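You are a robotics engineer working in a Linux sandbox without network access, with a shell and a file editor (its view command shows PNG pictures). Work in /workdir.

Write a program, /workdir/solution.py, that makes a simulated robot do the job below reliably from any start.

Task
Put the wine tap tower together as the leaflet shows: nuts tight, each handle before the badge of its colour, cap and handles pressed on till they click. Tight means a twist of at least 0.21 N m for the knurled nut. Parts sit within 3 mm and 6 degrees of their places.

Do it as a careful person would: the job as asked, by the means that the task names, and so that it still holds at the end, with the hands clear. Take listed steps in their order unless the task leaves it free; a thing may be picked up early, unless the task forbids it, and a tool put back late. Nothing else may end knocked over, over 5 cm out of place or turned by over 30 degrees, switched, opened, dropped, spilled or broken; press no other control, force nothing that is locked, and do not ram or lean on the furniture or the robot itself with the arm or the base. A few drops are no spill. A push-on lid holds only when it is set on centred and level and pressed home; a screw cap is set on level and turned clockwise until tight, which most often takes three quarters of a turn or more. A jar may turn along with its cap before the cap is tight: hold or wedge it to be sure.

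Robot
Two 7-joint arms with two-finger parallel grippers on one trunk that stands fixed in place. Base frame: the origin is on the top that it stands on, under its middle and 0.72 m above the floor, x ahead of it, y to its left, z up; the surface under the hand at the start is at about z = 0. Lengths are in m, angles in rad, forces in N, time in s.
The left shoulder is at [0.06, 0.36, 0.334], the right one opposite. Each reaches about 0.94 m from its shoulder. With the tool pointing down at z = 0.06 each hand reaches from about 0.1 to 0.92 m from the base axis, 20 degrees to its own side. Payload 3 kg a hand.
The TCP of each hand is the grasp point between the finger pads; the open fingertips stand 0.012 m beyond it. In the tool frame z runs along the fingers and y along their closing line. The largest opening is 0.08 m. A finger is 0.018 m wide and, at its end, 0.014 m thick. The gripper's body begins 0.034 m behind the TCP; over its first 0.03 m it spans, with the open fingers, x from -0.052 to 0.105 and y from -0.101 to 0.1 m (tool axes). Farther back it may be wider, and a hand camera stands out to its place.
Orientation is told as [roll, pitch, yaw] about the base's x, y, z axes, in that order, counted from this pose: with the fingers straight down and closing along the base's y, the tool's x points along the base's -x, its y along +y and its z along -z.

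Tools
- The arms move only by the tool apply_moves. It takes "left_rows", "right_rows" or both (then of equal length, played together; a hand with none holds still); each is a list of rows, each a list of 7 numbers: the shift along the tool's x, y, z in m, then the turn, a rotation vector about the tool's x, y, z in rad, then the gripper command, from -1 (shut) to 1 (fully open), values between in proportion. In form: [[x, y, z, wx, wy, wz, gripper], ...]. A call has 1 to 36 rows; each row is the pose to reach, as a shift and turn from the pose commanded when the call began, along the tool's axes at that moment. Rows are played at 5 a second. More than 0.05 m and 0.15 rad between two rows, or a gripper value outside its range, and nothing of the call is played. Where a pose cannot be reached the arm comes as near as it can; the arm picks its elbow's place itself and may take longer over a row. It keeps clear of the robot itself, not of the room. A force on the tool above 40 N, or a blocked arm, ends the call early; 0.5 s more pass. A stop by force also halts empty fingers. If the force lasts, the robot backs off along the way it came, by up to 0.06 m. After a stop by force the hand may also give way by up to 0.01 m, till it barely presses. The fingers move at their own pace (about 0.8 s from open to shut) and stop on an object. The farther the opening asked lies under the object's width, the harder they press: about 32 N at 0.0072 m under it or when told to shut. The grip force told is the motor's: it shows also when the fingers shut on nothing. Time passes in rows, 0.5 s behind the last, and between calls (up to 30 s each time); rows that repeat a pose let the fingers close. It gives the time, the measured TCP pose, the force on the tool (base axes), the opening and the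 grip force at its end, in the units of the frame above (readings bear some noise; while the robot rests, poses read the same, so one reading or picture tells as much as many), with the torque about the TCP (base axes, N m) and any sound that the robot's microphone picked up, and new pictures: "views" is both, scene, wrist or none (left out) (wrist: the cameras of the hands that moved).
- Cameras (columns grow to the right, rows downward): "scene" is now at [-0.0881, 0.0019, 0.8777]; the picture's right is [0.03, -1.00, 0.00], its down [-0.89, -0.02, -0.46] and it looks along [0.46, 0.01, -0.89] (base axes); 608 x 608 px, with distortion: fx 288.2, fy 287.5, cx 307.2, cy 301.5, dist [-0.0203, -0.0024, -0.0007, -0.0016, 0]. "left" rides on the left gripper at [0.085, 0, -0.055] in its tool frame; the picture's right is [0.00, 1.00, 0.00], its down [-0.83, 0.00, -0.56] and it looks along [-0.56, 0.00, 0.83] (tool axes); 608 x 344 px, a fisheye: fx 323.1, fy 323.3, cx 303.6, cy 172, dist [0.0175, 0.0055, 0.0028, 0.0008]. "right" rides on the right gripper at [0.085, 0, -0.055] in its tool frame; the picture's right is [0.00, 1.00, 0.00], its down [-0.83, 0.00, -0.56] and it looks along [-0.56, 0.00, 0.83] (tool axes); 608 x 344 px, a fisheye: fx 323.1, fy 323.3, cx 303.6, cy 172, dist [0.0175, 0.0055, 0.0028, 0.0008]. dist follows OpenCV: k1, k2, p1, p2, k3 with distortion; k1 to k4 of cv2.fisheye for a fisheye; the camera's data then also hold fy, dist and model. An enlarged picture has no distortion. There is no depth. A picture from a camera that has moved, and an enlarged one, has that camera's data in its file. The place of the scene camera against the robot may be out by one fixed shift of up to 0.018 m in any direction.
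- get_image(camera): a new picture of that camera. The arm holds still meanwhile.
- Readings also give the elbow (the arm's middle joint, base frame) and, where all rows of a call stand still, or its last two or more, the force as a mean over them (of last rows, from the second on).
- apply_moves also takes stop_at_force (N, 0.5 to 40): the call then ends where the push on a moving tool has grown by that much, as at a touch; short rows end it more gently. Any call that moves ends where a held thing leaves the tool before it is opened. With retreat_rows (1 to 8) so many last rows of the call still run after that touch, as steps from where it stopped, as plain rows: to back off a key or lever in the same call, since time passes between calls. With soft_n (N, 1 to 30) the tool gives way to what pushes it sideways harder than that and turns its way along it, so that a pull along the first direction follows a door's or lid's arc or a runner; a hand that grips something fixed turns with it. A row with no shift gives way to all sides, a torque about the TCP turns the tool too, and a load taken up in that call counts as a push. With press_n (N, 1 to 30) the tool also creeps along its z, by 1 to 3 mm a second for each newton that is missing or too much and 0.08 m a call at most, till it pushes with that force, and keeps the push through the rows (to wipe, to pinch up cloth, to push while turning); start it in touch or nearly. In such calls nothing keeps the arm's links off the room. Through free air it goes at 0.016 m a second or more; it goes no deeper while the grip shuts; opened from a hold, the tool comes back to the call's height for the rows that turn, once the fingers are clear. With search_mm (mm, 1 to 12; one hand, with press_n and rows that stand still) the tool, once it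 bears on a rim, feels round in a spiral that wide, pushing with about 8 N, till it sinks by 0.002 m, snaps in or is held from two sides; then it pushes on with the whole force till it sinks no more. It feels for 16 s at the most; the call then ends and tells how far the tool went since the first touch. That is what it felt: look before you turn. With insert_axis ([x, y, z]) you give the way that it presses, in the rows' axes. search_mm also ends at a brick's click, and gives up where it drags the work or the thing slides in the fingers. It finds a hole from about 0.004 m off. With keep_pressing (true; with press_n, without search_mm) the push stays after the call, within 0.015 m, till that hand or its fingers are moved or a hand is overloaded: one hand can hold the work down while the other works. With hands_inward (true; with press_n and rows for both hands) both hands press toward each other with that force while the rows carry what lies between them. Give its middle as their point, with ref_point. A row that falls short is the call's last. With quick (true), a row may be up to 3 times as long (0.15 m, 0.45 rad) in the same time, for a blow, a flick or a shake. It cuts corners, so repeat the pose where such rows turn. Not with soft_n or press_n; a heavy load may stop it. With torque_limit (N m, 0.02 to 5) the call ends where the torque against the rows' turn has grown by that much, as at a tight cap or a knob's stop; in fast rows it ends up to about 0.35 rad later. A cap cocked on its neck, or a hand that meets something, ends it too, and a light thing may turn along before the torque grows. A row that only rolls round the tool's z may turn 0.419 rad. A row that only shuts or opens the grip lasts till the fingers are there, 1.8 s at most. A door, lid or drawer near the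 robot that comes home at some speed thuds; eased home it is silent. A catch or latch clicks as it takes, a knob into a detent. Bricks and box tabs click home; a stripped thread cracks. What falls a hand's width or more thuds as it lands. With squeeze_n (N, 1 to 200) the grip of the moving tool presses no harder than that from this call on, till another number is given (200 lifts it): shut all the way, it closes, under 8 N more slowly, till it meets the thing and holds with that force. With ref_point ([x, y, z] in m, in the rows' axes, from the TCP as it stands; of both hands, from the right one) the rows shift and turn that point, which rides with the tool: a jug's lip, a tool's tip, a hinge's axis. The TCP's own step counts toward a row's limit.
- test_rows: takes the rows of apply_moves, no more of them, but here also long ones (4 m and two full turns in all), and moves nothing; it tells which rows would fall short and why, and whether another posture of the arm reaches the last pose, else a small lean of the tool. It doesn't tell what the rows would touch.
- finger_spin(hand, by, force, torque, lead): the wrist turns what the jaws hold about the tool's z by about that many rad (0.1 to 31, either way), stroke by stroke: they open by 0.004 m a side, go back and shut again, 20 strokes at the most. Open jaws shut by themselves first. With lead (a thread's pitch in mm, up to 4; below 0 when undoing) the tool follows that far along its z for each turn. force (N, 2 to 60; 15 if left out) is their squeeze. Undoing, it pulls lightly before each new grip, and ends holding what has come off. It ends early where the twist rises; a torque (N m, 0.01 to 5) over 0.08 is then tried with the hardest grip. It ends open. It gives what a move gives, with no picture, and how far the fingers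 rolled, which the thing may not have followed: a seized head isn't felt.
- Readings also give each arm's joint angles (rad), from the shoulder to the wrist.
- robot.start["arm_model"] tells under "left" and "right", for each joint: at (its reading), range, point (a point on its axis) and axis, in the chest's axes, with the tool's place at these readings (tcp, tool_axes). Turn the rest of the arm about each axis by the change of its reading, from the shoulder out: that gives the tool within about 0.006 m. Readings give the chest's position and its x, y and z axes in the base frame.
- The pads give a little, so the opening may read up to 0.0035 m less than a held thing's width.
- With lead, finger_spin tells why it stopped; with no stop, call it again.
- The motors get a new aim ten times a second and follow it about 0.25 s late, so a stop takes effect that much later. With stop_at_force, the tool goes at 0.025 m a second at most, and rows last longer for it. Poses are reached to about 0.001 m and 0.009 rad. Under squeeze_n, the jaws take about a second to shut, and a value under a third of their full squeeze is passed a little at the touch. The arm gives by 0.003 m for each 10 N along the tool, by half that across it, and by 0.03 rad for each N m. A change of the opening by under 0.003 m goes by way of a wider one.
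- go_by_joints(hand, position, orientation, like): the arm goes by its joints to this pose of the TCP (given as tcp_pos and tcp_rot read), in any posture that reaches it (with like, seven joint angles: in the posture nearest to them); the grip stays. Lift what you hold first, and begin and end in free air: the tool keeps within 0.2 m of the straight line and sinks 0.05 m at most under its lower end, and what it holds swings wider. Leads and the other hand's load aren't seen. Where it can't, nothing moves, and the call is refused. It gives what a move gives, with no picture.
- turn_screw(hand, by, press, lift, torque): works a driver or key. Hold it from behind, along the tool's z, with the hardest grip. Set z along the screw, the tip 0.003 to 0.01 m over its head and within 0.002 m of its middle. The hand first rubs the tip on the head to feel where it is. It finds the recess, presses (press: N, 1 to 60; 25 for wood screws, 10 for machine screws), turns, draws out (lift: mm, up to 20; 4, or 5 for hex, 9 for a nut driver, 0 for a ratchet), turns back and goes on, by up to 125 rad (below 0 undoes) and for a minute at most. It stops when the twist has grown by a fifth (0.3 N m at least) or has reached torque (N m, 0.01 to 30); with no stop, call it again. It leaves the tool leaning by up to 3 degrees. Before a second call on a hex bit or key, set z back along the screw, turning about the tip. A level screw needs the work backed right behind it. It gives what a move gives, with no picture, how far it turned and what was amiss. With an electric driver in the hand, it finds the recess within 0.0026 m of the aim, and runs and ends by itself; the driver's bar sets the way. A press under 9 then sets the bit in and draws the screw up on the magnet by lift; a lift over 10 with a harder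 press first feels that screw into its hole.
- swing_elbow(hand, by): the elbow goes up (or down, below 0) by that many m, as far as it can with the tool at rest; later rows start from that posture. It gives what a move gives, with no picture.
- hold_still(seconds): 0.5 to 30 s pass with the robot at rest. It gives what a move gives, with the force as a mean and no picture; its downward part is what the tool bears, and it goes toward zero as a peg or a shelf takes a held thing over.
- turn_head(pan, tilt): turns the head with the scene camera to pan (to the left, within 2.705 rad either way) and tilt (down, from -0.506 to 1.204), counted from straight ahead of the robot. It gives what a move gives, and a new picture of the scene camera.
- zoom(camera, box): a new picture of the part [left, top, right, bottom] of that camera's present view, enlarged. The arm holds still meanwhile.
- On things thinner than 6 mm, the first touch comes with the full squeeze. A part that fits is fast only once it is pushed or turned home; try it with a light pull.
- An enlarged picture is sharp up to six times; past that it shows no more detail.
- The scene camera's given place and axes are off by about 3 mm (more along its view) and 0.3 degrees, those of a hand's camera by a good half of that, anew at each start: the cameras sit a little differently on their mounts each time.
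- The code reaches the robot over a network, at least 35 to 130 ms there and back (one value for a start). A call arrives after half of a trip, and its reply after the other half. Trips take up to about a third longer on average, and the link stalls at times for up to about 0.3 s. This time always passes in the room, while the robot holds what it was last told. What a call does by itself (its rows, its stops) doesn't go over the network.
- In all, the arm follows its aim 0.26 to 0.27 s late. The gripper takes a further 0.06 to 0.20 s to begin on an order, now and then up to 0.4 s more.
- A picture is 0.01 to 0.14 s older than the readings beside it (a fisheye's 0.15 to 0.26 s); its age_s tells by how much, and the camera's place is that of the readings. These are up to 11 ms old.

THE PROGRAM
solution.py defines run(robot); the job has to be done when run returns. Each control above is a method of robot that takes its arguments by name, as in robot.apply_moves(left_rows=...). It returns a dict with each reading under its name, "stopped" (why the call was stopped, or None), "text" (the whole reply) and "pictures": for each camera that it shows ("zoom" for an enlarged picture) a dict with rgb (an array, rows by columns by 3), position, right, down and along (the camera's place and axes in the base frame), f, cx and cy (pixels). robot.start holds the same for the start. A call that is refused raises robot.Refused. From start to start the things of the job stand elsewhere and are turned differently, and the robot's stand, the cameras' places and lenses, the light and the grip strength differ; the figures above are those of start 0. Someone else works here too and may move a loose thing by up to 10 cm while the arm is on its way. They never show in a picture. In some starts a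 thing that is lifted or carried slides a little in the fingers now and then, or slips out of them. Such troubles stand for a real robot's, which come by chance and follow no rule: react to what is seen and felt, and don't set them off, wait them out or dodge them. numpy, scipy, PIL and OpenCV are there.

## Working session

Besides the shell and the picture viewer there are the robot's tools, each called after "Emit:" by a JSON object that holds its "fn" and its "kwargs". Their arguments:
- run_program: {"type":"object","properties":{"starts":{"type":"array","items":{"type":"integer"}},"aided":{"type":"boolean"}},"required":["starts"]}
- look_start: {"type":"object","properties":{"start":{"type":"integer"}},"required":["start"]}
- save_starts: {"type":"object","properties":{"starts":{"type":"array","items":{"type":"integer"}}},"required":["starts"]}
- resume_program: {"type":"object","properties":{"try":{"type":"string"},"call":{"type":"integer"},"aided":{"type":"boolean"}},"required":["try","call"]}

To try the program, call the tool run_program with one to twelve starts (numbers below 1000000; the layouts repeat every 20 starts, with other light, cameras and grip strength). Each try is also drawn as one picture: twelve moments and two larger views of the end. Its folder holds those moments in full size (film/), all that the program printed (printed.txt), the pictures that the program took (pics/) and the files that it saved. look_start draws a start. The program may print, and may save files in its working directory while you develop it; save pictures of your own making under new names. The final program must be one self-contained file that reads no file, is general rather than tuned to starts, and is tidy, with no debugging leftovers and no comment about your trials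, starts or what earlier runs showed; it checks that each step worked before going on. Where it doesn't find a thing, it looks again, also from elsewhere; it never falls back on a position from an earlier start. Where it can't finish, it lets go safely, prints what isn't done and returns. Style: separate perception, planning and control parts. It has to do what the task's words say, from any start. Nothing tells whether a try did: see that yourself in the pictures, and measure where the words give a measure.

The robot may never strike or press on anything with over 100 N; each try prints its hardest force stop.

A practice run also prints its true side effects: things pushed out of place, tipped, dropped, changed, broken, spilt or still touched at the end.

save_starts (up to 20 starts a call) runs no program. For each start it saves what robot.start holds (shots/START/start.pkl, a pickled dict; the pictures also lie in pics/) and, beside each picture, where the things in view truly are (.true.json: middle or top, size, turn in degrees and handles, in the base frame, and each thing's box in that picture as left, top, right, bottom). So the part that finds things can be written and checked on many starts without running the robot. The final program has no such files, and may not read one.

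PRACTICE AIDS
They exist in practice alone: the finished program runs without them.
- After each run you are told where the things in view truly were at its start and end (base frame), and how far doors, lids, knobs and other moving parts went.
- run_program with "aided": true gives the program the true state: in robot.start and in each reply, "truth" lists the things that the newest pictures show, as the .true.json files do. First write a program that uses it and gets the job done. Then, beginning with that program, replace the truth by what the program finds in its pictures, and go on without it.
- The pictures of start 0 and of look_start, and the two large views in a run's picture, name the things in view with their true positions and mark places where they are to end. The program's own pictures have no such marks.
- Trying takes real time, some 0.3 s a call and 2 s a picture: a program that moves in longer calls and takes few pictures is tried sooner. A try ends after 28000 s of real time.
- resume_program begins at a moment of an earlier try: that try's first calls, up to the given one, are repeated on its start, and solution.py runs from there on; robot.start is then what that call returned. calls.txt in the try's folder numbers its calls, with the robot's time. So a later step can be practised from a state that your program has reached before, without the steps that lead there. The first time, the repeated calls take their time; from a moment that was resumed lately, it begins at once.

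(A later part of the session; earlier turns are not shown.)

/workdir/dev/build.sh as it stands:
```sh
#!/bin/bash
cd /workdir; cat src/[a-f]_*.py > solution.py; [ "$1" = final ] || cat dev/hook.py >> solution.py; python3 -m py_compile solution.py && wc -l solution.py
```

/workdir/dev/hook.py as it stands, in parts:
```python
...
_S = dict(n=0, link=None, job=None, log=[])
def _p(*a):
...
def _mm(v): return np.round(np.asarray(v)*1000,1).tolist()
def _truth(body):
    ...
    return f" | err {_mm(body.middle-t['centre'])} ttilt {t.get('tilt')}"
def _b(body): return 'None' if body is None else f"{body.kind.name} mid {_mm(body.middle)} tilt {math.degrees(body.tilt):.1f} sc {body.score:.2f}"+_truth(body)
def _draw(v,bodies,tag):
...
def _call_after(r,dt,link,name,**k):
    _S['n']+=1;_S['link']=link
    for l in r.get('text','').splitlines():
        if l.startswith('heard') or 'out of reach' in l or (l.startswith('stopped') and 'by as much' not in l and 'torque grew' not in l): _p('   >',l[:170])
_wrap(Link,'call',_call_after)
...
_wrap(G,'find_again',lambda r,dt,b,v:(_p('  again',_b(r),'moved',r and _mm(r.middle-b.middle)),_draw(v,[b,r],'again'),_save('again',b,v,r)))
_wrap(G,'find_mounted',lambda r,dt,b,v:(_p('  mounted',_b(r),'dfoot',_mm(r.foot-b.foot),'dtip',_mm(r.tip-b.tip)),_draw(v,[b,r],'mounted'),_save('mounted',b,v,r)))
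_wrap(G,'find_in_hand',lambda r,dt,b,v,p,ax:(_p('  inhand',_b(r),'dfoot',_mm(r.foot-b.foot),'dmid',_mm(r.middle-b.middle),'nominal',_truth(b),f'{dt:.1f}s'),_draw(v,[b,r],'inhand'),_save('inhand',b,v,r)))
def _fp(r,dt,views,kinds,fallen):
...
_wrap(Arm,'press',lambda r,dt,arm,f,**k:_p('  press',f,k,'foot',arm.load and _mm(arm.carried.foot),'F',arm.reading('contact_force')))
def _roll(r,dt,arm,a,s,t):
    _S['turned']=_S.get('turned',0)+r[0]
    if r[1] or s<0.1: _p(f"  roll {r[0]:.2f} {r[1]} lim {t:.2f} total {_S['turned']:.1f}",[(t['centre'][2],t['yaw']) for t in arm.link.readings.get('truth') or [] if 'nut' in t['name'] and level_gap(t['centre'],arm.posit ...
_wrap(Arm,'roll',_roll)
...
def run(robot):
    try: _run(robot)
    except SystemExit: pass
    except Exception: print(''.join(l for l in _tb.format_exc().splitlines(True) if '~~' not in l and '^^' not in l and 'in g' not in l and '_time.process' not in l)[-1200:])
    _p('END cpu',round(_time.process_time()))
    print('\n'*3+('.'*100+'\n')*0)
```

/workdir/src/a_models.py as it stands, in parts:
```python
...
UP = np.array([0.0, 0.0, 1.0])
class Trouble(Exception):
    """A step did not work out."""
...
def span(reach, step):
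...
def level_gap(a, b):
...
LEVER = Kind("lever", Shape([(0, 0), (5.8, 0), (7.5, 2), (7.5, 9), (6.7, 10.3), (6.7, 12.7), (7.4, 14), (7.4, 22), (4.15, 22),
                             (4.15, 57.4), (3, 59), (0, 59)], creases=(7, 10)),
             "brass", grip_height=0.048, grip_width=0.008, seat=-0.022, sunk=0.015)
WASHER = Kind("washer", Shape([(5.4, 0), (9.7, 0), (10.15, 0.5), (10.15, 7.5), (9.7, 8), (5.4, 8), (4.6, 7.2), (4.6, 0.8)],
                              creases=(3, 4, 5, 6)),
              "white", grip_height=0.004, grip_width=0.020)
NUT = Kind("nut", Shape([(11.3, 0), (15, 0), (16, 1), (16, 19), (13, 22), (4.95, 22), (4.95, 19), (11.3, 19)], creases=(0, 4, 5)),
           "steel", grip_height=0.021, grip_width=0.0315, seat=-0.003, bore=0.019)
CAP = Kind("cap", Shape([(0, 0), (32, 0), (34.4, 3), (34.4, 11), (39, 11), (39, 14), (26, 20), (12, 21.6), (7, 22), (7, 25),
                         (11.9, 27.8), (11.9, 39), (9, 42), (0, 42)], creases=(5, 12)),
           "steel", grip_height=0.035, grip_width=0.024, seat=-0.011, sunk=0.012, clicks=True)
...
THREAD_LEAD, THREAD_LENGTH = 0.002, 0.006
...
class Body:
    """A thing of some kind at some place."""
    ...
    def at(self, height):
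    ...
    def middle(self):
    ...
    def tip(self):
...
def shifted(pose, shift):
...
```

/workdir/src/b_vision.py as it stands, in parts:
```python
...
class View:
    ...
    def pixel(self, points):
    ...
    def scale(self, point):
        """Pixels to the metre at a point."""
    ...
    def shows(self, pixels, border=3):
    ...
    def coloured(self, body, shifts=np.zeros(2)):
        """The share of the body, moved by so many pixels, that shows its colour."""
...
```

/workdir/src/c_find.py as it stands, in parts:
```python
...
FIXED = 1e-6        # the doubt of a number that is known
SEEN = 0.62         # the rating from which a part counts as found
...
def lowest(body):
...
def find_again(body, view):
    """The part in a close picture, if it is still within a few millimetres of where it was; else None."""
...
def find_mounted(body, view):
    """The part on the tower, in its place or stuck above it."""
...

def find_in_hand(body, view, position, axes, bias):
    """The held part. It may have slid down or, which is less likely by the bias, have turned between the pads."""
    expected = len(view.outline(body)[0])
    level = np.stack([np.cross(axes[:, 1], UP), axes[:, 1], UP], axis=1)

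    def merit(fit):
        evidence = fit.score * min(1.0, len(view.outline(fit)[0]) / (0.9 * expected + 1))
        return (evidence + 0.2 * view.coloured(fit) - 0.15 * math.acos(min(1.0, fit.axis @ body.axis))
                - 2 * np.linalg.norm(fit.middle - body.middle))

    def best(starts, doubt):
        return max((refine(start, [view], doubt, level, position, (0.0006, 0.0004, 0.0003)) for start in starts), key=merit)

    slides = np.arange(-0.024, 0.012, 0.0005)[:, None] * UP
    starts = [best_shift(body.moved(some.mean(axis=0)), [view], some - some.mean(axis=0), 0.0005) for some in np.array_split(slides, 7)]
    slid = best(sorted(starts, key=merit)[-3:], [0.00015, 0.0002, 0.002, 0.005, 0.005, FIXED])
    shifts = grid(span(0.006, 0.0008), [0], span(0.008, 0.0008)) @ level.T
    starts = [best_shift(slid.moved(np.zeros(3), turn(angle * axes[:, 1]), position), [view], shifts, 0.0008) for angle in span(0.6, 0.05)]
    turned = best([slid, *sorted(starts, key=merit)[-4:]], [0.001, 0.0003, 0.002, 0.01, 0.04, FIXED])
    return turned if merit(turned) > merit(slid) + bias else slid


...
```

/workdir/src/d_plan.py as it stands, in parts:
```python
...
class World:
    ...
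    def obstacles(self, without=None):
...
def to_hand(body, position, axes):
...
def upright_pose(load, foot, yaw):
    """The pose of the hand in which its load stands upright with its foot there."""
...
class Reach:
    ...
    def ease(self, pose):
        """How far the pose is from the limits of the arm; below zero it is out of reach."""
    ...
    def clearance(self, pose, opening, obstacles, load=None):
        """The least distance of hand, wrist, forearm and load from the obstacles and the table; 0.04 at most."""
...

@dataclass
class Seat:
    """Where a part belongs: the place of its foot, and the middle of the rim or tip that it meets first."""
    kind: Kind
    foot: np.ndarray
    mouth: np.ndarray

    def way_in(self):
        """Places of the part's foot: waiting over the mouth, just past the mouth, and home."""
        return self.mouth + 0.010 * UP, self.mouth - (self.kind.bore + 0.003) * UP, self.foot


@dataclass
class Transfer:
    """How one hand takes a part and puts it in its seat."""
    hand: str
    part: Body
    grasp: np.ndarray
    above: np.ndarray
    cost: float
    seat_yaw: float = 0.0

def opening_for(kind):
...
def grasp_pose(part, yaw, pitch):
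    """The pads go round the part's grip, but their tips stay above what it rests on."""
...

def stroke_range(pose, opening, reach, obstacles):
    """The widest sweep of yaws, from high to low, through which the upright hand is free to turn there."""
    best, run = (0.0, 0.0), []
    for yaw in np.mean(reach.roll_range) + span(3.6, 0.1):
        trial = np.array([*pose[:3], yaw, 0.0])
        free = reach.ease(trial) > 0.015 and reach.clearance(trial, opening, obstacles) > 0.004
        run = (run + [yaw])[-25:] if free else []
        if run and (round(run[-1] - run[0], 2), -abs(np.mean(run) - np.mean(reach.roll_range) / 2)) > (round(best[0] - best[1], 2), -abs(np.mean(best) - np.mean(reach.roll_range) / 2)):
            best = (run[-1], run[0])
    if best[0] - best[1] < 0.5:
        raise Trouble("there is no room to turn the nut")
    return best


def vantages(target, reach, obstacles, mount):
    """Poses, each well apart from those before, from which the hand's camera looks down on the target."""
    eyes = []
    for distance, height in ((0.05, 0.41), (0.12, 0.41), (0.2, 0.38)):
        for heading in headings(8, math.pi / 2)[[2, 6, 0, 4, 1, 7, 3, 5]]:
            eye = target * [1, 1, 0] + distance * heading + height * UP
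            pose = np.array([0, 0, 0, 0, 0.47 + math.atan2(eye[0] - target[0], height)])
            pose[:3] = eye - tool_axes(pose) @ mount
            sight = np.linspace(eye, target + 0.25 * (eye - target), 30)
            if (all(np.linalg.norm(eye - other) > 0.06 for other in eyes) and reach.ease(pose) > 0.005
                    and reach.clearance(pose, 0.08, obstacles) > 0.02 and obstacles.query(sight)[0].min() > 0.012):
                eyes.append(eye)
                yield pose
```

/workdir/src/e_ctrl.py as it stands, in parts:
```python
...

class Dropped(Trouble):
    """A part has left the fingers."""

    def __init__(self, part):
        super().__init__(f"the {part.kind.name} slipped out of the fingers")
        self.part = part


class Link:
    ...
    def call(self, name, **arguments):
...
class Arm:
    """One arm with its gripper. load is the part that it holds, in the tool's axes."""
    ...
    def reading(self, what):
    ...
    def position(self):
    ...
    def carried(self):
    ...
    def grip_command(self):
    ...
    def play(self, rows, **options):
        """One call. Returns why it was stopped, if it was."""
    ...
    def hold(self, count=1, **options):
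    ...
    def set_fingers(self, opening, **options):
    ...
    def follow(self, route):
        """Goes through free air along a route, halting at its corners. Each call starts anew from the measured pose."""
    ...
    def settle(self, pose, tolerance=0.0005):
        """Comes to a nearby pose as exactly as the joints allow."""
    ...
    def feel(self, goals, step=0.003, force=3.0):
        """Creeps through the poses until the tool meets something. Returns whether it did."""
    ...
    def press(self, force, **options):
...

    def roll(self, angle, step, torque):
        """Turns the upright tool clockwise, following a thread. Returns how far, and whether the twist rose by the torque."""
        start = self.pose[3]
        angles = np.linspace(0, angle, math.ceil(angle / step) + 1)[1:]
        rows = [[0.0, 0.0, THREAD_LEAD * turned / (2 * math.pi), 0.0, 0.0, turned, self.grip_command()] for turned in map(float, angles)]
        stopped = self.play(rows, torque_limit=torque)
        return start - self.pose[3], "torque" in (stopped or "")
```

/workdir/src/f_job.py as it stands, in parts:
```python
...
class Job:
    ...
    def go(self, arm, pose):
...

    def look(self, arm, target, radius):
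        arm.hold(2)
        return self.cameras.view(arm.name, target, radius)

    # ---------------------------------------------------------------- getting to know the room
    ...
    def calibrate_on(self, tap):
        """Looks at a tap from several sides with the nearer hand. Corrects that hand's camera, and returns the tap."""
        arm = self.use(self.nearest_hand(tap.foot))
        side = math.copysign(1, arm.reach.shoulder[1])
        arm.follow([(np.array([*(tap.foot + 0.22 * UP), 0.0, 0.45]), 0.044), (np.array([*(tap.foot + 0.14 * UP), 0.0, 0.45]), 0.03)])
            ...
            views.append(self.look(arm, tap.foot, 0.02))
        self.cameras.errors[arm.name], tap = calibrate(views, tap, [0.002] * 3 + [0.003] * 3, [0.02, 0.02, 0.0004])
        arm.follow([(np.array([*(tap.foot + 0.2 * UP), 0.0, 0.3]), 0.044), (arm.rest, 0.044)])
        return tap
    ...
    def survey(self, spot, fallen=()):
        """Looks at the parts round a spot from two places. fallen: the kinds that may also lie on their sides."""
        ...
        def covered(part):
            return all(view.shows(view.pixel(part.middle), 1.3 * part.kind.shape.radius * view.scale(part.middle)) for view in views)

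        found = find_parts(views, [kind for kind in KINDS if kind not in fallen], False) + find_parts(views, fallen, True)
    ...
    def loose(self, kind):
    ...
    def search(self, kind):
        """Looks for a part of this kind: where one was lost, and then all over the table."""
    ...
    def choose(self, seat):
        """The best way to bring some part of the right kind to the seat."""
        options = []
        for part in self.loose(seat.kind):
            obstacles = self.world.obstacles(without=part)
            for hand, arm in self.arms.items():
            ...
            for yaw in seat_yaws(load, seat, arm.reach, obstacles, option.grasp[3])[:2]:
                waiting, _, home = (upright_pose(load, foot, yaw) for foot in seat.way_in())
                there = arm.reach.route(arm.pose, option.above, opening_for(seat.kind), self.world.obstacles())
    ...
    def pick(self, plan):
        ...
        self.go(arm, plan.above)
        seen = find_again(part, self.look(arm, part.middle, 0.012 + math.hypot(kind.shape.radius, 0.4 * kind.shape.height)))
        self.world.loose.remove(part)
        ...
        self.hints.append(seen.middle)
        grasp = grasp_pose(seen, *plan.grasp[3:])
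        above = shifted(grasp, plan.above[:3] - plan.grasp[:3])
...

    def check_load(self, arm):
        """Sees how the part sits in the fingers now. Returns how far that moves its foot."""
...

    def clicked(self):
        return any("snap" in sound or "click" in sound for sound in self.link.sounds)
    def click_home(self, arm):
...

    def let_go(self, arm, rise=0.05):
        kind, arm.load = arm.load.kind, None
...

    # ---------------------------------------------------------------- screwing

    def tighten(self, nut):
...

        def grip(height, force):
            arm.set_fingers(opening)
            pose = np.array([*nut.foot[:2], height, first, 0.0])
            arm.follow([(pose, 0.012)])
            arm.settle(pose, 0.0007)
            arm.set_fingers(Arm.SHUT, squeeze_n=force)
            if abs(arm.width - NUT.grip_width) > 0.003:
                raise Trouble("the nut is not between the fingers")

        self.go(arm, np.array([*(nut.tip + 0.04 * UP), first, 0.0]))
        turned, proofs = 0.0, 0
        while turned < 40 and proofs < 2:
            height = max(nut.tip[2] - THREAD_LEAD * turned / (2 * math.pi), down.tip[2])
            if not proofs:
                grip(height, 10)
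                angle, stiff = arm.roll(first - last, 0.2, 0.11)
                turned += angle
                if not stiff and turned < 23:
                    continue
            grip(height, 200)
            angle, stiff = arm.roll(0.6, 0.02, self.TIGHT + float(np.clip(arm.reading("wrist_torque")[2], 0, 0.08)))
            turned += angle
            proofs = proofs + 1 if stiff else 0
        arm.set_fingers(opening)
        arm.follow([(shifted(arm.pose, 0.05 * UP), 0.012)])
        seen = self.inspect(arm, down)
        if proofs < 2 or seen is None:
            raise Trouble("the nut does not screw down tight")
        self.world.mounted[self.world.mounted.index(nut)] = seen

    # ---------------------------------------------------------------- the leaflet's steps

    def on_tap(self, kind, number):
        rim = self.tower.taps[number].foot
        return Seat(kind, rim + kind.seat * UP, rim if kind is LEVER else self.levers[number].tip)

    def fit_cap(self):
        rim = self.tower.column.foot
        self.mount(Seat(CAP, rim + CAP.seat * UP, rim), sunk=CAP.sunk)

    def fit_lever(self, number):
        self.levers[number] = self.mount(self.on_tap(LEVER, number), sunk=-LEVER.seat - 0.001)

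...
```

```bash
cd /workdir && python3 - <<'E'
s=open('src/d_plan.py').read()
old=s[s.index("@dataclass\nclass Seat:"):s.index("@dataclass\nclass Transfer:")]
new='''@dataclass
class Seat:
    """Where a part belongs: the place of its foot, the middle of the rim or tip that it meets first, and how deep it is hidden."""
    kind: Kind
    foot: np.ndarray
    mouth: np.ndarray
    sunk: float = 0.0

    @property
    def body(self):
        return Body(self.kind, self.foot, sunk=self.sunk)

    def way_in(self):
        """Places of the part's foot: well over the mouth, close over it, just past it, and home."""
        return self.mouth + 0.028 * UP, self.mouth + 0.005 * UP, self.mouth - (self.kind.bore + 0.003) * UP, self.foot

    def holds(self, part):
        return part.foot[2] > self.foot[2] - 0.005 and level_gap(part.foot, self.foot) < 0.01


'''
s=s.replace(old,new)
old=s[s.index("def stroke_range("):s.index("def vantages(")]
new='''def stroke_range(place, opening, reach, obstacles):
    """The widest sweep of yaws, from high to low, through which the upright hand is free to turn there."""
    sweeps, run = [], []
    for yaw in np.mean(reach.roll_range) + span(3.6, 0.1):
        pose = np.array([*place, yaw, 0.0])
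        free = reach.ease(pose) > 0.015 and reach.clearance(pose, opening, obstacles) > 0.004
        run = [*run[-29:], yaw] if free else []
        if len(run) > 5:
            sweeps.append((len(run), -abs(np.mean(run) - np.mean(reach.roll_range) / 2), run[-1], run[0]))
    if not sweeps:
        raise Trouble("there is no room to turn the nut")
    return max(sweeps)[2:]


'''
s=s.replace(old,new)
open('src/d_plan.py','w').write(s)

s=open('src/e_ctrl.py').read()
old=s[s.index("    def roll(self"):]
new='''    def roll(self, angle, step, **options):
        """Turns the upright tool clockwise, following a thread. Returns how far, and whether the twist stopped it."""
        start = self.pose[3]
        angles = np.linspace(0, angle, math.ceil(abs(angle) / step) + 1)[1:]
        rows = [[0.0, 0.0, THREAD_LEAD * turned / (2 * math.pi), 0.0, 0.0, turned, self.grip_command()] for turned in map(float, angles)]
        self.last_yaw -= angle / 2
        stopped = self.play(rows, **options)
        return start - self.pose[3], "torque" in (stopped or "")


'''
s=s.replace(old,new)
open('src/e_ctrl.py','w').write(s)

s=open('src/f_job.py').read()
s=s.replace('''    def look(self, arm, target, radius):
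        arm.hold(2)
        return self.cameras.view(arm.name, target, radius)
''','''    def look(self, arm, target, radius, known=()):
        arm.hold(2)
        return self.cameras.view(arm.name, target, radius, known)

    def look_at(self, arm, body, margin):
        """A close picture of a part."""
        shape = body.kind.shape
        stems = [lever for lever in self.levers.values() if body.kind in (WASHER, NUT) and level_gap(lever.foot, body.foot) < 0.01]
        return self.look(arm, body.at((body.sunk + shape.height) / 2), margin + math.hypot(shape.radius, 0.4 * shape.height), stems)
''')
s=s.replace("[0.002] * 3 + [0.003] * 3, [0.02, 0.02, 0.0004])","[0.002] * 3 + [0.003] * 3, [0.02, 0.02, FIXED])")
s=s.replace('''            return all(view.shows(view.pixel(part.middle), 1.3 * part.kind.shape.radius * view.scale(part.middle)) for view in views)
''','''            return part.middle[2] < 0.1 and all(view.shows(view.pixel(part.middle), 1.3 * part.kind.shape.radius * view.scale(part.middle))
                                                for view in views)
''')
s=s.replace('''        for part in self.loose(seat.kind):
            obstacles''','''        for part in list(filter(seat.holds, self.loose(seat.kind))) or self.loose(seat.kind):
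            obstacles''')
s=s.replace("waiting, _, home = (upright","waiting, *_, home = (upright")
old=s[s.index("        seen = find_again(part,"):s.index("        grasp = grasp_pose(seen")]
new='''        seen = find_again(part, self.look_at(arm, part, 0.012))
        self.world.loose.remove(part)
        if seen is None:
            self.hints.append(part.middle)
            raise Trouble(f"the {kind.name} is no longer where it was")
        if np.linalg.norm((seen.middle - part.middle) * [1, 1, 0.6]) > 0.003 or seen.axis @ part.axis < 0.985:
            self.world.loose.append(seen)
            raise Trouble(f"the {kind.name} lies otherwise than it seemed to")
        self.hints.append(seen.middle)
'''
s=s.replace(old,new)
old=s[s.index("    def check_load("):s.index("    def clicked(")]
new='''    def check_load(self, arm, bias):
        """Sees how the part sits in the fingers now. Returns how far that moves its foot."""
        view = self.look_at(arm, arm.carried, 0.014)
        seen = find_in_hand(arm.carried, view, arm.position, arm.axes, bias)
        if seen.score < 0.45:
            raise Trouble(f"the {seen.kind.name} sits badly in the fingers")
        before, arm.load = arm.load, to_hand(seen, arm.position, arm.axes)
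        return np.linalg.norm(arm.load.foot - before.foot)

    def insert(self, arm, seat, yaw, bias):
        """Lowers the load into the seat. Returns whether it got home; if not, it is drawn out again."""
        waiting, close, entered, home = seat.way_in()
        for _ in range(3):
            self.go(arm, upright_pose(arm.load, waiting, yaw))
            if self.check_load(arm, bias) < 0.004:
                break
        arm.settle(upright_pose(arm.load, close, yaw))
        self.link.sounds.clear()
        beyond = upright_pose(arm.load, home - 0.005 * UP, yaw)
        arm.feel([upright_pose(arm.load, entered, yaw), beyond], step=0.0025)

        def short():
            return arm.carried.foot[2] - home[2] > (0.005 if seat.kind.clicks else 0.002) and not self.clicked()

        for reach in (3, 5):
            if short():
                before = arm.position[2]
                arm.press(4, search_mm=reach)
                if before - arm.position[2] > 0.0015 and short():
                    arm.feel([beyond], step=0.0025)
        if not short() and (not seat.kind.clicks or self.click_home(arm)):
            return True
        arm.feel([shifted(arm.pose, (close[2] + 0.01 - arm.carried.foot[2]) * UP)], step=0.005, force=15)
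        return False

'''
s=s.replace(old,new)
old=s[s.index("    def let_go("):s.index("    # ---------------------------------------------------------------- screwing")]
new='''    def let_go(self, arm):
        kind, arm.load = arm.load.kind, None
        arm.set_fingers(opening_for(kind))
        arm.follow([(shifted(arm.pose, 0.05 * UP), 0.012)])

    def put_back(self, arm, plan):
        """Stands the load where it came from."""
        place = np.array([*plan.part.middle[:2], lowest(plan.part)])
        low = upright_pose(arm.load, place, plan.grasp[3])
        self.go(arm, shifted(low, 0.045 * UP))
        arm.settle(shifted(low, 0.045 * UP))
        arm.feel([shifted(low, -0.01 * UP)])
        self.let_go(arm)
        return place

    def deliver(self, seat):
        """Takes a part to the seat. Returns the place where it was let go or lost."""
        while self.hints and self.loose(seat.kind):
            self.survey(self.hints.pop(), [seat.kind])
        if not self.loose(seat.kind):
            self.search(seat.kind)
        plan = self.choose(seat)
        try:
            arm = self.pick(plan)
            try:
                if not any(self.insert(arm, seat, plan.seat_yaw, bias) for bias in (0.07, 0.0, 0.0)):
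                    raise Trouble(f"the {seat.kind.name} does not go home")
            except Trouble as trouble:
                print(f"  {trouble}")
                return self.put_back(arm, plan)
        except Dropped as drop:
            print(f"  {drop}")
            self.link.call("hold_still", seconds=3)
            return drop.part.middle
        self.let_go(arm)
        return seat.foot

    def inspect(self, body):
        """The part at or over that place on the tower, looked for from several sides; None if it is not there."""
        arm, seen = self.active, None
        for yaw in (None, 0.0, 0.9, -0.9):
            if yaw is not None:
                pose = np.array([*(body.tip + 0.06 * UP), yaw, 0.25])
                route = arm.reach.route(arm.pose, pose, arm.opening, self.world.obstacles(), None)
                if not route:
                    continue
                arm.follow(route)
            view = self.look_at(arm, body, 0.018)
            fit = find_mounted(body, view)
            if fit.score > SEEN and view.coloured(fit) > 0.2:
                if in_place(fit, body):
                    return fit
                seen = fit if fit.foot[2] > body.foot[2] else seen
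        return seen

    def mount(self, seat):
        """Brings a part to its seat, trying again after mishaps. Returns it as it then sits."""
        for _ in range(self.ATTEMPTS):
            try:
                self.link.sounds.clear()
                place = self.deliver(seat)
                seen = self.inspect(seat.body) if level_gap(place, seat.foot) < 0.03 else None
                if seen is None:
                    self.hints.append(place)
                elif in_place(seen, seat.body) and (self.clicked() or not seat.kind.clicks):
                    self.world.mounted.append(seen)
                    return seen
                else:
                    self.world.loose.append(seen)
                print(f"  the {seat.kind.name} is not in its place")
            except Trouble as trouble:
                print(f"  {trouble}")
                if self.active.load is not None:
                    raise
        raise Trouble(f"the {seat.kind.name} could not be put on")

'''
s=s.replace(old,new)
old=s[s.index("        def grip(height, force):"):s.index("    # ---------------------------------------------------------------- the leaflet's steps")]
new='''        def grip(height, force):
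            arm.set_fingers(opening)
            if first - arm.pose[3] > 0.1:
                arm.roll(arm.pose[3] - first, 0.4)
            arm.settle(np.array([*nut.foot[:2], height, first, 0.0]), 0.0007)
            arm.set_fingers(Arm.SHUT, squeeze_n=force)
            if abs(arm.width - NUT.grip_width) > 0.003:
                raise Trouble("the nut is not between the fingers")

        self.go(arm, np.array([*(nut.tip + 0.04 * UP), first, 0.0]))
        turned, proofs = 0.0, 0
        while turned < 40 and proofs < 2:
            height = max(nut.tip[2] - THREAD_LEAD * turned / (2 * math.pi), down.tip[2])
            if not proofs:
                grip(height, 10)
                angle, stiff = arm.roll(first - last, 0.2, torque_limit=0.11)
                turned += angle
                if not stiff and turned < 23:
                    continue
            grip(height, 200)
            angle, stiff = arm.roll(0.6, 0.02, torque_limit=self.TIGHT + float(np.clip(arm.reading("wrist_torque")[2], 0, 0.08)))
            turned += angle
            proofs = proofs + 1 if stiff else 0
        arm.set_fingers(opening)
        arm.follow([(shifted(arm.pose, 0.05 * UP), 0.012)])
        seen = self.inspect(down)
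        if proofs < 2 or seen is None or not in_place(seen, down):
            raise Trouble("the nut does not screw down tight")
        self.world.mounted[self.world.mounted.index(nut)] = seen

'''
s=s.replace(old,new)
s=s.replace('''        return Seat(kind, rim + kind.seat * UP, rim if kind is LEVER else self.levers[number].tip)''','''        if kind is LEVER:
            return Seat(kind, rim + kind.seat * UP, rim, -kind.seat - 0.001)
        return Seat(kind, rim + kind.seat * UP, self.levers[number].tip)''')
s=s.replace("self.mount(Seat(CAP, rim + CAP.seat * UP, rim), sunk=CAP.sunk)","self.mount(Seat(CAP, rim + CAP.seat * UP, rim, CAP.sunk))")
s=s.replace("self.mount(self.on_tap(LEVER, number), sunk=-LEVER.seat - 0.001)","self.mount(self.on_tap(LEVER, number))")
open('src/f_job.py','w').write(s)

s=open('src/c_find.py').read()
s=s.replace('''def find_in_hand(''','''def in_place(seen, wanted):
    return np.linalg.norm(seen.foot - wanted.foot) < 0.0022 and seen.tilt < 0.08


def find_in_hand(''')
open('src/c_find.py','w').write(s)

s=open('src/e_ctrl.py').read()
s=s.replace("class Dropped(Trouble):","class Dropped(Exception):")
open('src/e_ctrl.py','w').write(s)

s=open('dev/hook.py').read()
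s=s.replace("lambda r,dt,b,v,p,ax:(_p('  inhand',_b(r),'dfoot',_mm(r.foot-b.foot),'dmid',_mm(r.middle-b.middle),'nominal',_truth(b),f'{dt:.1f}s')","lambda r,dt,b,v,p,ax,bias:(_p('  inhand',_b(r),'d',_mm(r.foot-b.foot))")
s=s.replace("def _roll(r,dt,arm,a,s,t):\n","def _roll(r,dt,arm,a,s,torque_limit=None):\n    t=torque_limit\n    if t is None: return\n")
s=s.replace("total {_S['turned']:.1f}\",","total {_S['turned']:.1f} T {arm.reading('wrist_torque')[2]}\",")
s=s.replace("and 'torque grew' not in l)","and 'torque grew' not in l and 'it sank' not in l)")
s=s.replace("'dfoot',_mm(r.foot-b.foot),'dtip',_mm(r.tip-b.tip))","'d',_mm(r.foot-b.foot))")
s=s.replace("f\"{body.kind.name} mid {_mm(body.middle)} tilt","f\"{body.kind.name} {_mm(body.middle)} tilt")
s=s.replace("    print('\\n'*3+('.'*100+'\\n')*0)","    print('\\n'*400,' '*3000)")
open('dev/hook.py','w').write(s)
E
bash dev/build.sh
```

```text
1670 solution.py
```

Emit:
{"fn": "run_program", "kwargs": {"starts": [1,2,3,5,7,13], "aided": true}}

```text
start 1: the program ran to its end; ended at 703 s after 400 calls; force stops 0; side effects: none; picture: runs/026_start1/film.png
truly, at the start (base frame, m): brass lever middle [0.344, 0.448, 0.038], turned -90.0 degrees; nylon washer middle [0.284, 0.447, 0.012], turned -85.0 degrees; brass lever middle [0.344, 0.396, 0.038], turned -90.0 degrees; nylon washer middle [0.301, 0.337, 0.012], turned -108.0 degrees; brass lever middle [0.344, 0.344, 0.038], turned -90.0 degrees; nylon washer middle [0.306, 0.297, 0.012], turned -76.0 degrees; brass lever middle [0.344, 0.292, 0.038], turned -90.0 degrees; nylon washer middle [0.264, 0.292, 0.02], turned -90.0 degrees; knurled nut middle [0.233, -0.186, 0.019], turned -89.0 degrees; green handle middle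 [0.324, -0.296, 0.048], turned -90.0 degrees; knurled nut middle [0.262, -0.241, 0.019], turned -92.0 degrees; yellow handle middle [0.324, -0.192, 0.048], turned -90.0 degrees; knurled nut middle [0.249, -0.296, 0.019], turned -85.0 degrees; pink handle middle [0.324, -0.348, 0.048], turned -90.0 degrees; knurled nut middle [0.259, -0.352, 0.019], turned -64.0 degrees; red handle middle [0.324, -0.244, 0.048], turned -90.0 degrees
truly, at the end (base frame, m): brass lever middle [0.334, 0.006, 0.212], turned -90.0 degrees; nylon washer middle [0.334, 0.006, 0.208], turned -85.0 degrees; brass lever middle [0.333, 0.094, 0.212], turned -88.0 degrees; nylon washer middle [0.334, 0.094, 0.208], turned -97.0 degrees; brass lever middle [0.335, 0.182, 0.212], turned -87.0 degrees; nylon washer middle [0.306, 0.297, 0.012], turned -76.0 degrees; brass lever middle [0.333, -0.082, 0.212], turned -87.0 degrees; nylon washer middle [0.335, 0.182, 0.208], turned -68.0 degrees; knurled nut middle [0.334, 0.182, 0.206], turned -98.0 degrees; green handle middle [0.324, -0.296, 0.048], turned -90.0 degrees; knurled nut middle [0.262, -0.241, 0.019], turned -92.0 degrees; yellow handle middle [0.324, -0.192, 0.048], turned -90.0 degrees; knurled nut middle [0.249, -0.296, 0.019], turned -85.0 degrees; pink handle middle [0.324, -0.348, 0.048], turned -90.0 degrees; knurled nut middle [0.259, -0.352, 0.019], turned -64.0 degrees; red handle middle [0.324, -0.244, 0.048], turned -90.0 degrees

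start 2: the program ran to its end; ended at 836 s after 484 calls; force stops 1, the hardest at 40 N; side effects: none; picture: runs/026_start2/film.png
truly, at the start (base frame, m): brass lever middle [0.344, 0.448, 0.038], turned -90.0 degrees; nylon washer middle [0.3, 0.39, 0.012], turned -89.0 degrees; brass lever middle [0.344, 0.396, 0.038], turned -90.0 degrees; nylon washer middle [0.264, 0.396, 0.02], turned -90.0 degrees; brass lever middle [0.344, 0.344, 0.038], turned -90.0 degrees; nylon washer middle [0.304, 0.333, 0.012], turned -52.0 degrees; brass lever middle [0.344, 0.292, 0.038], turned -90.0 degrees; nylon washer middle [0.264, 0.292, 0.02], turned -90.0 degrees; knurled nut middle [0.244, -0.192, 0.019], turned -90.0 degrees; green handle middle [0.324, -0.296, 0.048], turned -90.0 degrees; knurled nut middle [0.24, -0.246, 0.019], turned -92.0 degrees; yellow handle middle [0.324, -0.192, 0.048], turned -90.0 degrees; knurled nut middle [0.244, -0.299, 0.019], turned -85.0 degrees; pink handle middle [0.324, -0.348, 0.048], turned -90.0 degrees; knurled nut middle [0.24, -0.356, 0.019], turned -87.0 degrees; red handle middle [0.324, -0.244, 0.048], turned -90.0 degrees
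truly, at the end (base frame, m): brass lever middle [0.334, 0.006, 0.212], turned -90.0 degrees; nylon washer middle [0.28, 0.332, 0.012], turned -90.0 degrees; brass lever middle [0.334, 0.182, 0.212], turned -90.0 degrees; nylon washer middle [0.334, 0.182, 0.208], turned -90.0 degrees; brass lever middle [0.334, 0.094, 0.212], turned -88.0 degrees; nylon washer middle [0.334, 0.094, 0.208], turned -52.0 degrees; brass lever middle [0.334, -0.082, 0.212], turned -90.0 degrees; nylon washer middle [0.264, 0.292, 0.02], turned -90.0 degrees; knurled nut middle [0.334, 0.182, 0.206], turned -95.0 degrees; green handle middle [0.324, -0.296, 0.048], turned -90.0 degrees; knurled nut middle [0.24, -0.246, 0.019], turned -92.0 degrees; yellow handle middle [0.324, -0.192, 0.048], turned -90.0 degrees; knurled nut middle [0.244, -0.299, 0.019], turned -85.0 degrees; pink handle middle [0.324, -0.348, 0.048], turned -90.0 degrees; knurled nut middle [0.24, -0.356, 0.019], turned -87.0 degrees; red handle middle [0.324, -0.244, 0.048], turned -90.0 degrees

start 3: the program ran to its end; ended at 663 s after 370 calls; force stops 0; side effects: pressed on wall left with the arm or base; picture: runs/026_start3/film.png
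truly, at the start (base frame, m): brass lever middle [0.344, 0.448, 0.038], turned -90.0 degrees; nylon washer middle [0.302, 0.39, 0.012], turned -100.0 degrees; brass lever middle [0.344, 0.396, 0.038], turned -90.0 degrees; nylon washer middle [0.264, 0.396, 0.02], turned -90.0 degrees; brass lever middle [0.344, 0.344, 0.038], turned -90.0 degrees; nylon washer middle [0.302, 0.334, 0.012], turned -96.0 degrees; brass lever middle [0.344, 0.292, 0.038], turned -90.0 degrees; nylon washer middle [0.264, 0.292, 0.02], turned -90.0 degrees; knurled nut middle [0.263, -0.187, 0.019], turned -95.0 degrees; green handle middle [0.324, -0.296, 0.048], turned -90.0 degrees; knurled nut middle [0.256, -0.243, 0.019], turned -90.0 degrees; yellow handle middle [0.324, -0.192, 0.048], turned -90.0 degrees; knurled nut middle [0.244, -0.296, 0.019], turned -90.0 degrees; pink handle middle [0.324, -0.348, 0.048], turned -90.0 degrees; knurled nut middle [0.26, -0.35, 0.019], turned -79.0 degrees; red handle middle [0.324, -0.244, 0.048], turned -90.0 degrees
truly, at the end (base frame, m): brass lever middle [0.334, 0.006, 0.212], turned -92.0 degrees; nylon washer middle [0.302, 0.39, 0.012], turned -100.0 degrees; brass lever middle [0.334, 0.094, 0.212], turned -60.0 degrees; nylon washer middle [0.334, 0.182, 0.208], turned -117.0 degrees; brass lever middle [0.334, 0.182, 0.212], turned -91.0 degrees; nylon washer middle [0.334, 0.093, 0.208], turned -96.0 degrees; brass lever middle [0.334, -0.082, 0.212], turned -90.0 degrees; nylon washer middle [0.334, 0.006, 0.208], turned -102.0 degrees; knurled nut middle [0.334, 0.182, 0.206], turned -105.0 degrees; green handle middle [0.324, -0.296, 0.048], turned -90.0 degrees; knurled nut middle [0.256, -0.243, 0.019], turned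 -90.0 degrees; yellow handle middle [0.324, -0.192, 0.048], turned -90.0 degrees; knurled nut middle [0.244, -0.296, 0.019], turned -90.0 degrees; pink handle middle [0.324, -0.348, 0.048], turned -90.0 degrees; knurled nut middle [0.26, -0.35, 0.019], turned -79.0 degrees; red handle middle [0.324, -0.244, 0.048], turned -90.0 degrees

start 5: the program ran to its end; ended at 787 s after 443 calls; force stops 0; side effects: none; picture: runs/026_start5/film.png
truly, at the start (base frame, m): brass lever middle [0.344, 0.448, 0.038], turned -90.0 degrees; nylon washer middle [0.307, 0.436, 0.012], turned -120.0 degrees; brass lever middle [0.344, 0.396, 0.038], turned -90.0 degrees; nylon washer middle [0.307, 0.337, 0.012], turned -97.0 degrees; brass lever middle [0.344, 0.344, 0.038], turned -90.0 degrees; nylon washer middle [0.266, 0.329, 0.016], turned -87.0 degrees; brass lever middle [0.344, 0.292, 0.038], turned -90.0 degrees; nylon washer middle [0.264, 0.292, 0.02], turned -90.0 degrees; knurled nut middle [0.257, -0.196, 0.019], turned -89.0 degrees; green handle middle [0.324, -0.296, 0.048], turned -90.0 degrees; knurled nut middle [0.244, -0.244, 0.019], turned -90.0 degrees; yellow handle middle [0.324, -0.192, 0.048], turned -90.0 degrees; knurled nut middle [0.249, -0.297, 0.019], turned -94.0 degrees; pink handle middle [0.324, -0.348, 0.048], turned -90.0 degrees; knurled nut middle [0.257, -0.358, 0.019], turned -84.0 degrees; red handle middle [0.324, -0.244, 0.048], turned -90.0 degrees
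truly, at the end (base frame, m): brass lever middle [0.334, 0.006, 0.212], turned -78.0 degrees; nylon washer middle [0.298, 0.407, 0.012], turned -114.0 degrees; brass lever middle [0.334, 0.094, 0.212], turned -89.0 degrees; nylon washer middle [0.307, 0.337, 0.012], turned -97.0 degrees; brass lever middle [0.334, 0.182, 0.212], turned -90.0 degrees; nylon washer middle [0.266, 0.329, 0.016], turned -87.0 degrees; brass lever middle [0.344, 0.292, 0.038], turned -89.0 degrees; nylon washer middle [0.334, 0.182, 0.208], turned -127.0 degrees; knurled nut middle [0.257, -0.196, 0.019], turned -89.0 degrees; green handle middle [0.324, -0.296, 0.048], turned -90.0 degrees; knurled nut middle [0.244, -0.244, 0.019], turned -90.0 degrees; yellow handle middle [0.324, -0.192, 0.048], turned -90.0 degrees; knurled nut middle [0.334, 0.182, 0.206], turned -105.0 degrees; pink handle middle [0.324, -0.348, 0.048], turned -90.0 degrees; knurled nut middle [0.257, -0.358, 0.019], turned -84.0 degrees; red handle middle [0.324, -0.244, 0.048], turned -90.0 degrees

start 7: the program ran to its end; ended at 358 s after 201 calls; force stops 0; side effects: pressed on wall left with the arm or base; picture: runs/026_start7/film.png
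truly, at the start (base frame, m): brass lever middle [0.344, 0.448, 0.038], turned -90.0 degrees; nylon washer middle [0.276, 0.432, 0.012], turned -91.0 degrees; brass lever middle [0.344, 0.396, 0.038], turned -90.0 degrees; nylon washer middle [0.302, 0.359, 0.012], turned -101.0 degrees; brass lever middle [0.344, 0.344, 0.038], turned -90.0 degrees; nylon washer middle [0.264, 0.344, 0.02], turned -90.0 degrees; brass lever middle [0.344, 0.292, 0.038], turned -90.0 degrees; nylon washer middle [0.307, 0.31, 0.012], turned -69.0 degrees; knurled nut middle [0.266, -0.181, 0.019], turned -93.0 degrees; green handle middle [0.324, -0.296, 0.048], turned -90.0 degrees; knurled nut middle [0.237, -0.237, 0.019], turned -88.0 degrees; yellow handle middle [0.324, -0.192, 0.048], turned -90.0 degrees; knurled nut middle [0.242, -0.292, 0.019], turned -99.0 degrees; pink handle middle [0.324, -0.348, 0.048], turned -90.0 degrees; knurled nut middle [0.26, -0.347, 0.019], turned -92.0 degrees; red handle middle [0.324, -0.244, 0.048], turned -90.0 degrees
truly, at the end (base frame, m): brass lever middle [0.344, 0.448, 0.038], turned -90.0 degrees; nylon washer middle [0.276, 0.432, 0.012], turned -91.0 degrees; brass lever middle [0.344, 0.396, 0.038], turned -90.0 degrees; nylon washer middle [0.334, 0.183, 0.208], turned -102.0 degrees; brass lever middle [0.334, 0.182, 0.212], turned -90.0 degrees; nylon washer middle [0.264, 0.344, 0.02], turned -90.0 degrees; brass lever middle [0.344, 0.292, 0.038], turned -90.0 degrees; nylon washer middle [0.307, 0.31, 0.012], turned -69.0 degrees; knurled nut middle [0.266, -0.181, 0.019], turned -93.0 degrees; green handle middle [0.324, -0.296, 0.048], turned -90.0 degrees; knurled nut middle [0.237, -0.237, 0.019], turned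 -88.0 degrees; yellow handle middle [0.324, -0.192, 0.048], turned -90.0 degrees; knurled nut middle [0.242, -0.292, 0.019], turned -99.0 degrees; pink handle middle [0.324, -0.348, 0.048], turned -90.0 degrees; knurled nut middle [0.26, -0.347, 0.019], turned -92.0 degrees; red handle middle [0.324, -0.244, 0.048], turned -90.0 degrees

start 13: the program ran to its end; ended at 610 s after 356 calls; force stops 0; side effects: pressed on wall left with the arm or base; picture: runs/026_start13/film.png
truly, at the start (base frame, m): brass lever middle [0.344, 0.448, 0.038], turned -90.0 degrees; nylon washer middle [0.297, 0.445, 0.012], turned -95.0 degrees; brass lever middle [0.344, 0.396, 0.038], turned -90.0 degrees; nylon washer middle [0.279, 0.393, 0.016], turned -99.0 degrees; brass lever middle [0.344, 0.344, 0.038], turned -90.0 degrees; nylon washer middle [0.264, 0.344, 0.02], turned -90.0 degrees; brass lever middle [0.344, 0.292, 0.038], turned -90.0 degrees; nylon washer middle [0.303, 0.329, 0.012], turned -93.0 degrees; knurled nut middle [0.244, -0.192, 0.019], turned -90.0 degrees; green handle middle [0.324, -0.296, 0.048], turned -90.0 degrees; knurled nut middle [0.244, -0.244, 0.019], turned -90.0 degrees; yellow handle middle [0.324, -0.192, 0.048], turned -90.0 degrees; knurled nut middle [0.267, -0.296, 0.019], turned -96.0 degrees; pink handle middle [0.324, -0.348, 0.048], turned -90.0 degrees; knurled nut middle [0.276, -0.346, 0.019], turned -93.0 degrees; red handle middle [0.324, -0.244, 0.048], turned -90.0 degrees
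truly, at the end (base frame, m): brass lever middle [0.335, 0.094, 0.212], turned -90.0 degrees; nylon washer middle [0.297, 0.445, 0.012], turned -95.0 degrees; brass lever middle [0.334, 0.182, 0.212], turned -85.0 degrees; nylon washer middle [0.279, 0.393, 0.016], turned -99.0 degrees; brass lever middle [0.291, 0.347, 0.015], turned 27.0 degrees; nylon washer middle [0.334, 0.182, 0.208], turned -92.0 degrees; brass lever middle [0.334, 0.006, 0.212], turned -90.0 degrees; nylon washer middle [0.285, 0.313, 0.012], turned -83.0 degrees; knurled nut middle [0.334, 0.182, 0.206], turned -102.0 degrees; green handle middle [0.324, -0.296, 0.048], turned -90.0 degrees; knurled nut middle [0.244, -0.244, 0.019], turned -90.0 degrees; yellow handle middle [0.324, -0.192, 0.048], turned -90.0 degrees; knurled nut middle [0.267, -0.296, 0.019], turned -96.0 degrees; pink handle middle [0.324, -0.348, 0.048], turned -90.0 degrees; knurled nut middle [0.276, -0.346, 0.019], turned -93.0 degrees; red handle middle [0.324, -0.244, 0.048], turned -90.0 degrees
```

```bash
cd /workdir; for d in runs/026_*; do echo "== $d $(grep -c ^done $d/printed.txt)"; grep -E '^  [a-zA-Z]|Trouble|Error|END|> ' $d/printed.txt | grep -v snap | cut -c1-150 | head -20; done
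```

```text
== runs/026_start1 9
  no hand can bring a washer to its place
  no hand can bring a washer to its place
  no hand can bring a washer to its place
  no hand can bring a washer to its place
  no hand can bring a washer to its place
  no hand can bring a washer to its place
  File "solution.py", line 1666, in run
  File "solution.py", line 1560, in run
  File "solution.py", line 1553, in run
  File "solution.py", line 1547, in <lambda>
  File "solution.py", line 1529, in fit_washer
  File "solution.py", line 1472, in mount
    raise Trouble(f"the {seat.kind.name} could not be put on")
<run_path>.Trouble: the washer could not be put on
[ 400  702.9] END cpu 121
== runs/026_start13 6
  the lever slipped out of the fingers
  the lever is not in its place
[ 132  208.8]    > stopped in row 1 (right hand): the held thing left the tool; the commanded pose is now the measured one
  the right arm did not get through: stopped in row 1 (right hand): the held thing left the tool; the commanded pose is now the measured one
[ 334  558.8]    > stopped in row 8 (right hand): the arm was blocked (forearm on something outside); the commanded pose is now the measured one
  the right arm did not get through: stopped in row 8 (right hand): the arm was blocked (forearm on something outside); the commanded pose is now the 
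[ 335  560.6]    > stopped in row 3 (right hand): the arm was blocked (forearm on something outside); the commanded pose is now the measured one
  the right arm did not get through: stopped in row 3 (right hand): the arm was blocked (forearm on something outside); the commanded pose is now the 
[ 336  562.5]    > stopped in row 3 (right hand): the arm was blocked (forearm on something outside); the commanded pose is now the measured one
  the right arm did not get through: stopped in row 3 (right hand): the arm was blocked (forearm on something outside); the commanded pose is now the 
[ 337  564.7]    > stopped in row 3 (right hand): the arm was blocked (forearm on something outside); the commanded pose is now the measured one
  the right arm did not get through: stopped in row 3 (right hand): the arm was blocked (forearm on something outside); the commanded pose is now the 
[ 338  567.8]    > stopped in row 4 (right hand): the arm was blocked; the commanded pose is now the measured one
  the right arm did not get through: stopped in row 4 (right hand): the arm was blocked; the commanded pose is now the measured one
  no hand can bring a lever to its place
  File "solution.py", line 1666, in run
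  File "solution.py", line 1560, in run
  File "solution.py", line 1553, in run
  File "solution.py", line 1547, in <lambda>
  File "solution.py", line 1526, in fit_lever
== runs/026_start2 8
  the fingers met something on their way round the washer
  the washer is no longer where it was
  the washer is no longer where it was
  the washer is no longer where it was
[ 448  774.3]    > stopped in row 8 (left hand): the force on the tool passed its limit at 40 N (the readings are from after the stop); the commanded 
  the fingers met something on their way round the washer
  the fingers met something on their way round the washer
  the fingers met something on their way round the washer
  File "solution.py", line 1666, in run
  File "solution.py", line 1560, in run
  File "solution.py", line 1553, in run
  File "solution.py", line 1547, in <lambda>
  File "solution.py", line 1529, in fit_washer
  File "solution.py", line 1472, in mount
    raise Trouble(f"the {seat.kind.name} could not be put on")
<run_path>.Trouble: the washer could not be put on
[ 484  836.0] END cpu 193
== runs/026_start3 9
  the washer lies otherwise than it seemed to
[ 365  644.1]    > stopped in row 10 (right hand): the arm was blocked (forearm on something outside); the commanded pose is now the measured one
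  the right arm did not get through: stopped in row 10 (right hand): the arm was blocked (forearm on something outside); the commanded pose is now the
[ 366  648.0]    > stopped in row 2 (right hand): the arm was blocked (forearm on something outside); the commanded pose is now the measured one
  the right arm did not get through: stopped in row 2 (right hand): the arm was blocked (forearm on something outside); the commanded pose is now the 
[ 367  652.7]    > stopped in row 2 (right hand): the arm was blocked (forearm on something outside); the commanded pose is now the measured one
  the right arm did not get through: stopped in row 2 (right hand): the arm was blocked (forearm on something outside); the commanded pose is now the 
[ 368  656.3]    > stopped in row 2 (right hand): the arm was blocked (forearm on something outside); the commanded pose is now the measured one
  the right arm did not get through: stopped in row 2 (right hand): the arm was blocked (forearm on something outside); the commanded pose is now the 
[ 369  659.8]    > stopped in row 2 (right hand): the arm was blocked (forearm on something outside); the commanded pose is now the measured one
  the right arm did not get through: stopped in row 2 (right hand): the arm was blocked (forearm on something outside); the commanded pose is now the 
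[ 370  663.2]    > stopped in row 2 (right hand): the arm was blocked (forearm on something outside); the commanded pose is now the measured one
  the right arm did not get through: stopped in row 2 (right hand): the arm was blocked (forearm on something outside); the commanded pose is now the 
  File "solution.py", line 1666, in run
  File "solution.py", line 1560, in run
  File "solution.py", line 1553, in run
  File "solution.py", line 1547, in <lambda>
  File "solution.py", line 1529, in fit_washer
  File "solution.py", line 1472, in mount
    raise Trouble(f"the {seat.kind.name} could not be put on")
== runs/026_start5 6
  the lever sits badly in the fingers
  the lever is not in its place
[ 433  767.2]    > right hand out of reach, approached as far as the arm can: row 2 (row 2: the arm would meet the other arm; short by 0.03 m and 0.0 
  the right arm did not get through: out of reach
  the lever is not in its place
[ 440  782.2]    > stopped in row 5 (right hand): the arm was blocked (forearm on something outside); the commanded pose is now the measured one
  the right arm did not get through: stopped in row 5 (right hand): the arm was blocked (forearm on something outside); the commanded pose is now the 
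[ 441  784.1]    > stopped in row 3 (right hand): the arm was blocked (forearm on something outside); the commanded pose is now the measured one
  the right arm did not get through: stopped in row 3 (right hand): the arm was blocked (forearm on something outside); the commanded pose is now the 
[ 442  786.0]    > stopped in row 3 (right hand): the arm was blocked (forearm on something outside); the commanded pose is now the measured one
  the right arm did not get through: stopped in row 3 (right hand): the arm was blocked (forearm on something outside); the commanded pose is now the 
[ 443  787.4]    > stopped in row 4 (right hand): the arm was blocked (forearm on something outside); the commanded pose is now the measured one
  the right arm did not get through: stopped in row 4 (right hand): the arm was blocked (forearm on something outside); the commanded pose is now the 
  File "solution.py", line 1666, in run
  File "solution.py", line 1560, in run
  File "solution.py", line 1553, in run
  File "solution.py", line 1547, in <lambda>
  File "solution.py", line 1526, in fit_lever
  File "solution.py", line 1472, in mount
    raise Trouble(f"the {seat.kind.name} could not be put on")
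== runs/026_start7 3
[ 157  254.2]    > stopped in row 1 (right hand): the arm was blocked (forearm on something outside); the commanded pose is now the measured one
  the fingers met something on their way round the washer
[ 162  263.6]    > stopped in row 5 (right hand): the arm was blocked (upper arm on something outside); the commanded pose is now the measured one
  the right arm did not get through: stopped in row 5 (right hand): the arm was blocked (upper arm on something outside); the commanded pose is now th
[ 196  318.8]    > stopped in row 7 (right hand): the arm was blocked (upper arm on something outside); the commanded pose is now the measured one
  the right arm did not get through: stopped in row 7 (right hand): the arm was blocked (upper arm on something outside); the commanded pose is now th
[ 197  326.5]    > stopped in row 2 (right hand): the arm was blocked (upper arm on something outside); the commanded pose is now the measured one
  the right arm did not get through: stopped in row 2 (right hand): the arm was blocked (upper arm on something outside); the commanded pose is now th
[ 198  333.7]    > stopped in row 2 (right hand): the arm was blocked (upper arm on something outside); the commanded pose is now the measured one
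  the right arm did not get through: stopped in row 2 (right hand): the arm was blocked (upper arm on something outside); the commanded pose is now th
[ 199  341.0]    > stopped in row 2 (right hand): the arm was blocked (upper arm on something outside); the commanded pose is now the measured one
  the right arm did not get through: stopped in row 2 (right hand): the arm was blocked (upper arm on something outside); the commanded pose is now th
[ 200  350.2]    > stopped in row 2 (right hand): the arm was blocked (upper arm on something outside); the commanded pose is now the measured one
  the right arm did not get through: stopped in row 2 (right hand): the arm was blocked (upper arm on something outside); the commanded pose is now th
[ 201  358.3]    > stopped in row 2 (right hand): the arm was blocked (upper arm on something outside); the commanded pose is now the measured one
  the right arm did not get through: stopped in row 2 (right hand): the arm was blocked (upper arm on something outside); the commanded pose is now th
  File "solution.py", line 1666, in run
  File "solution.py", line 1560, in run
  File "solution.py", line 1553, in run
  File "solution.py", line 1547, in <lambda>
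```

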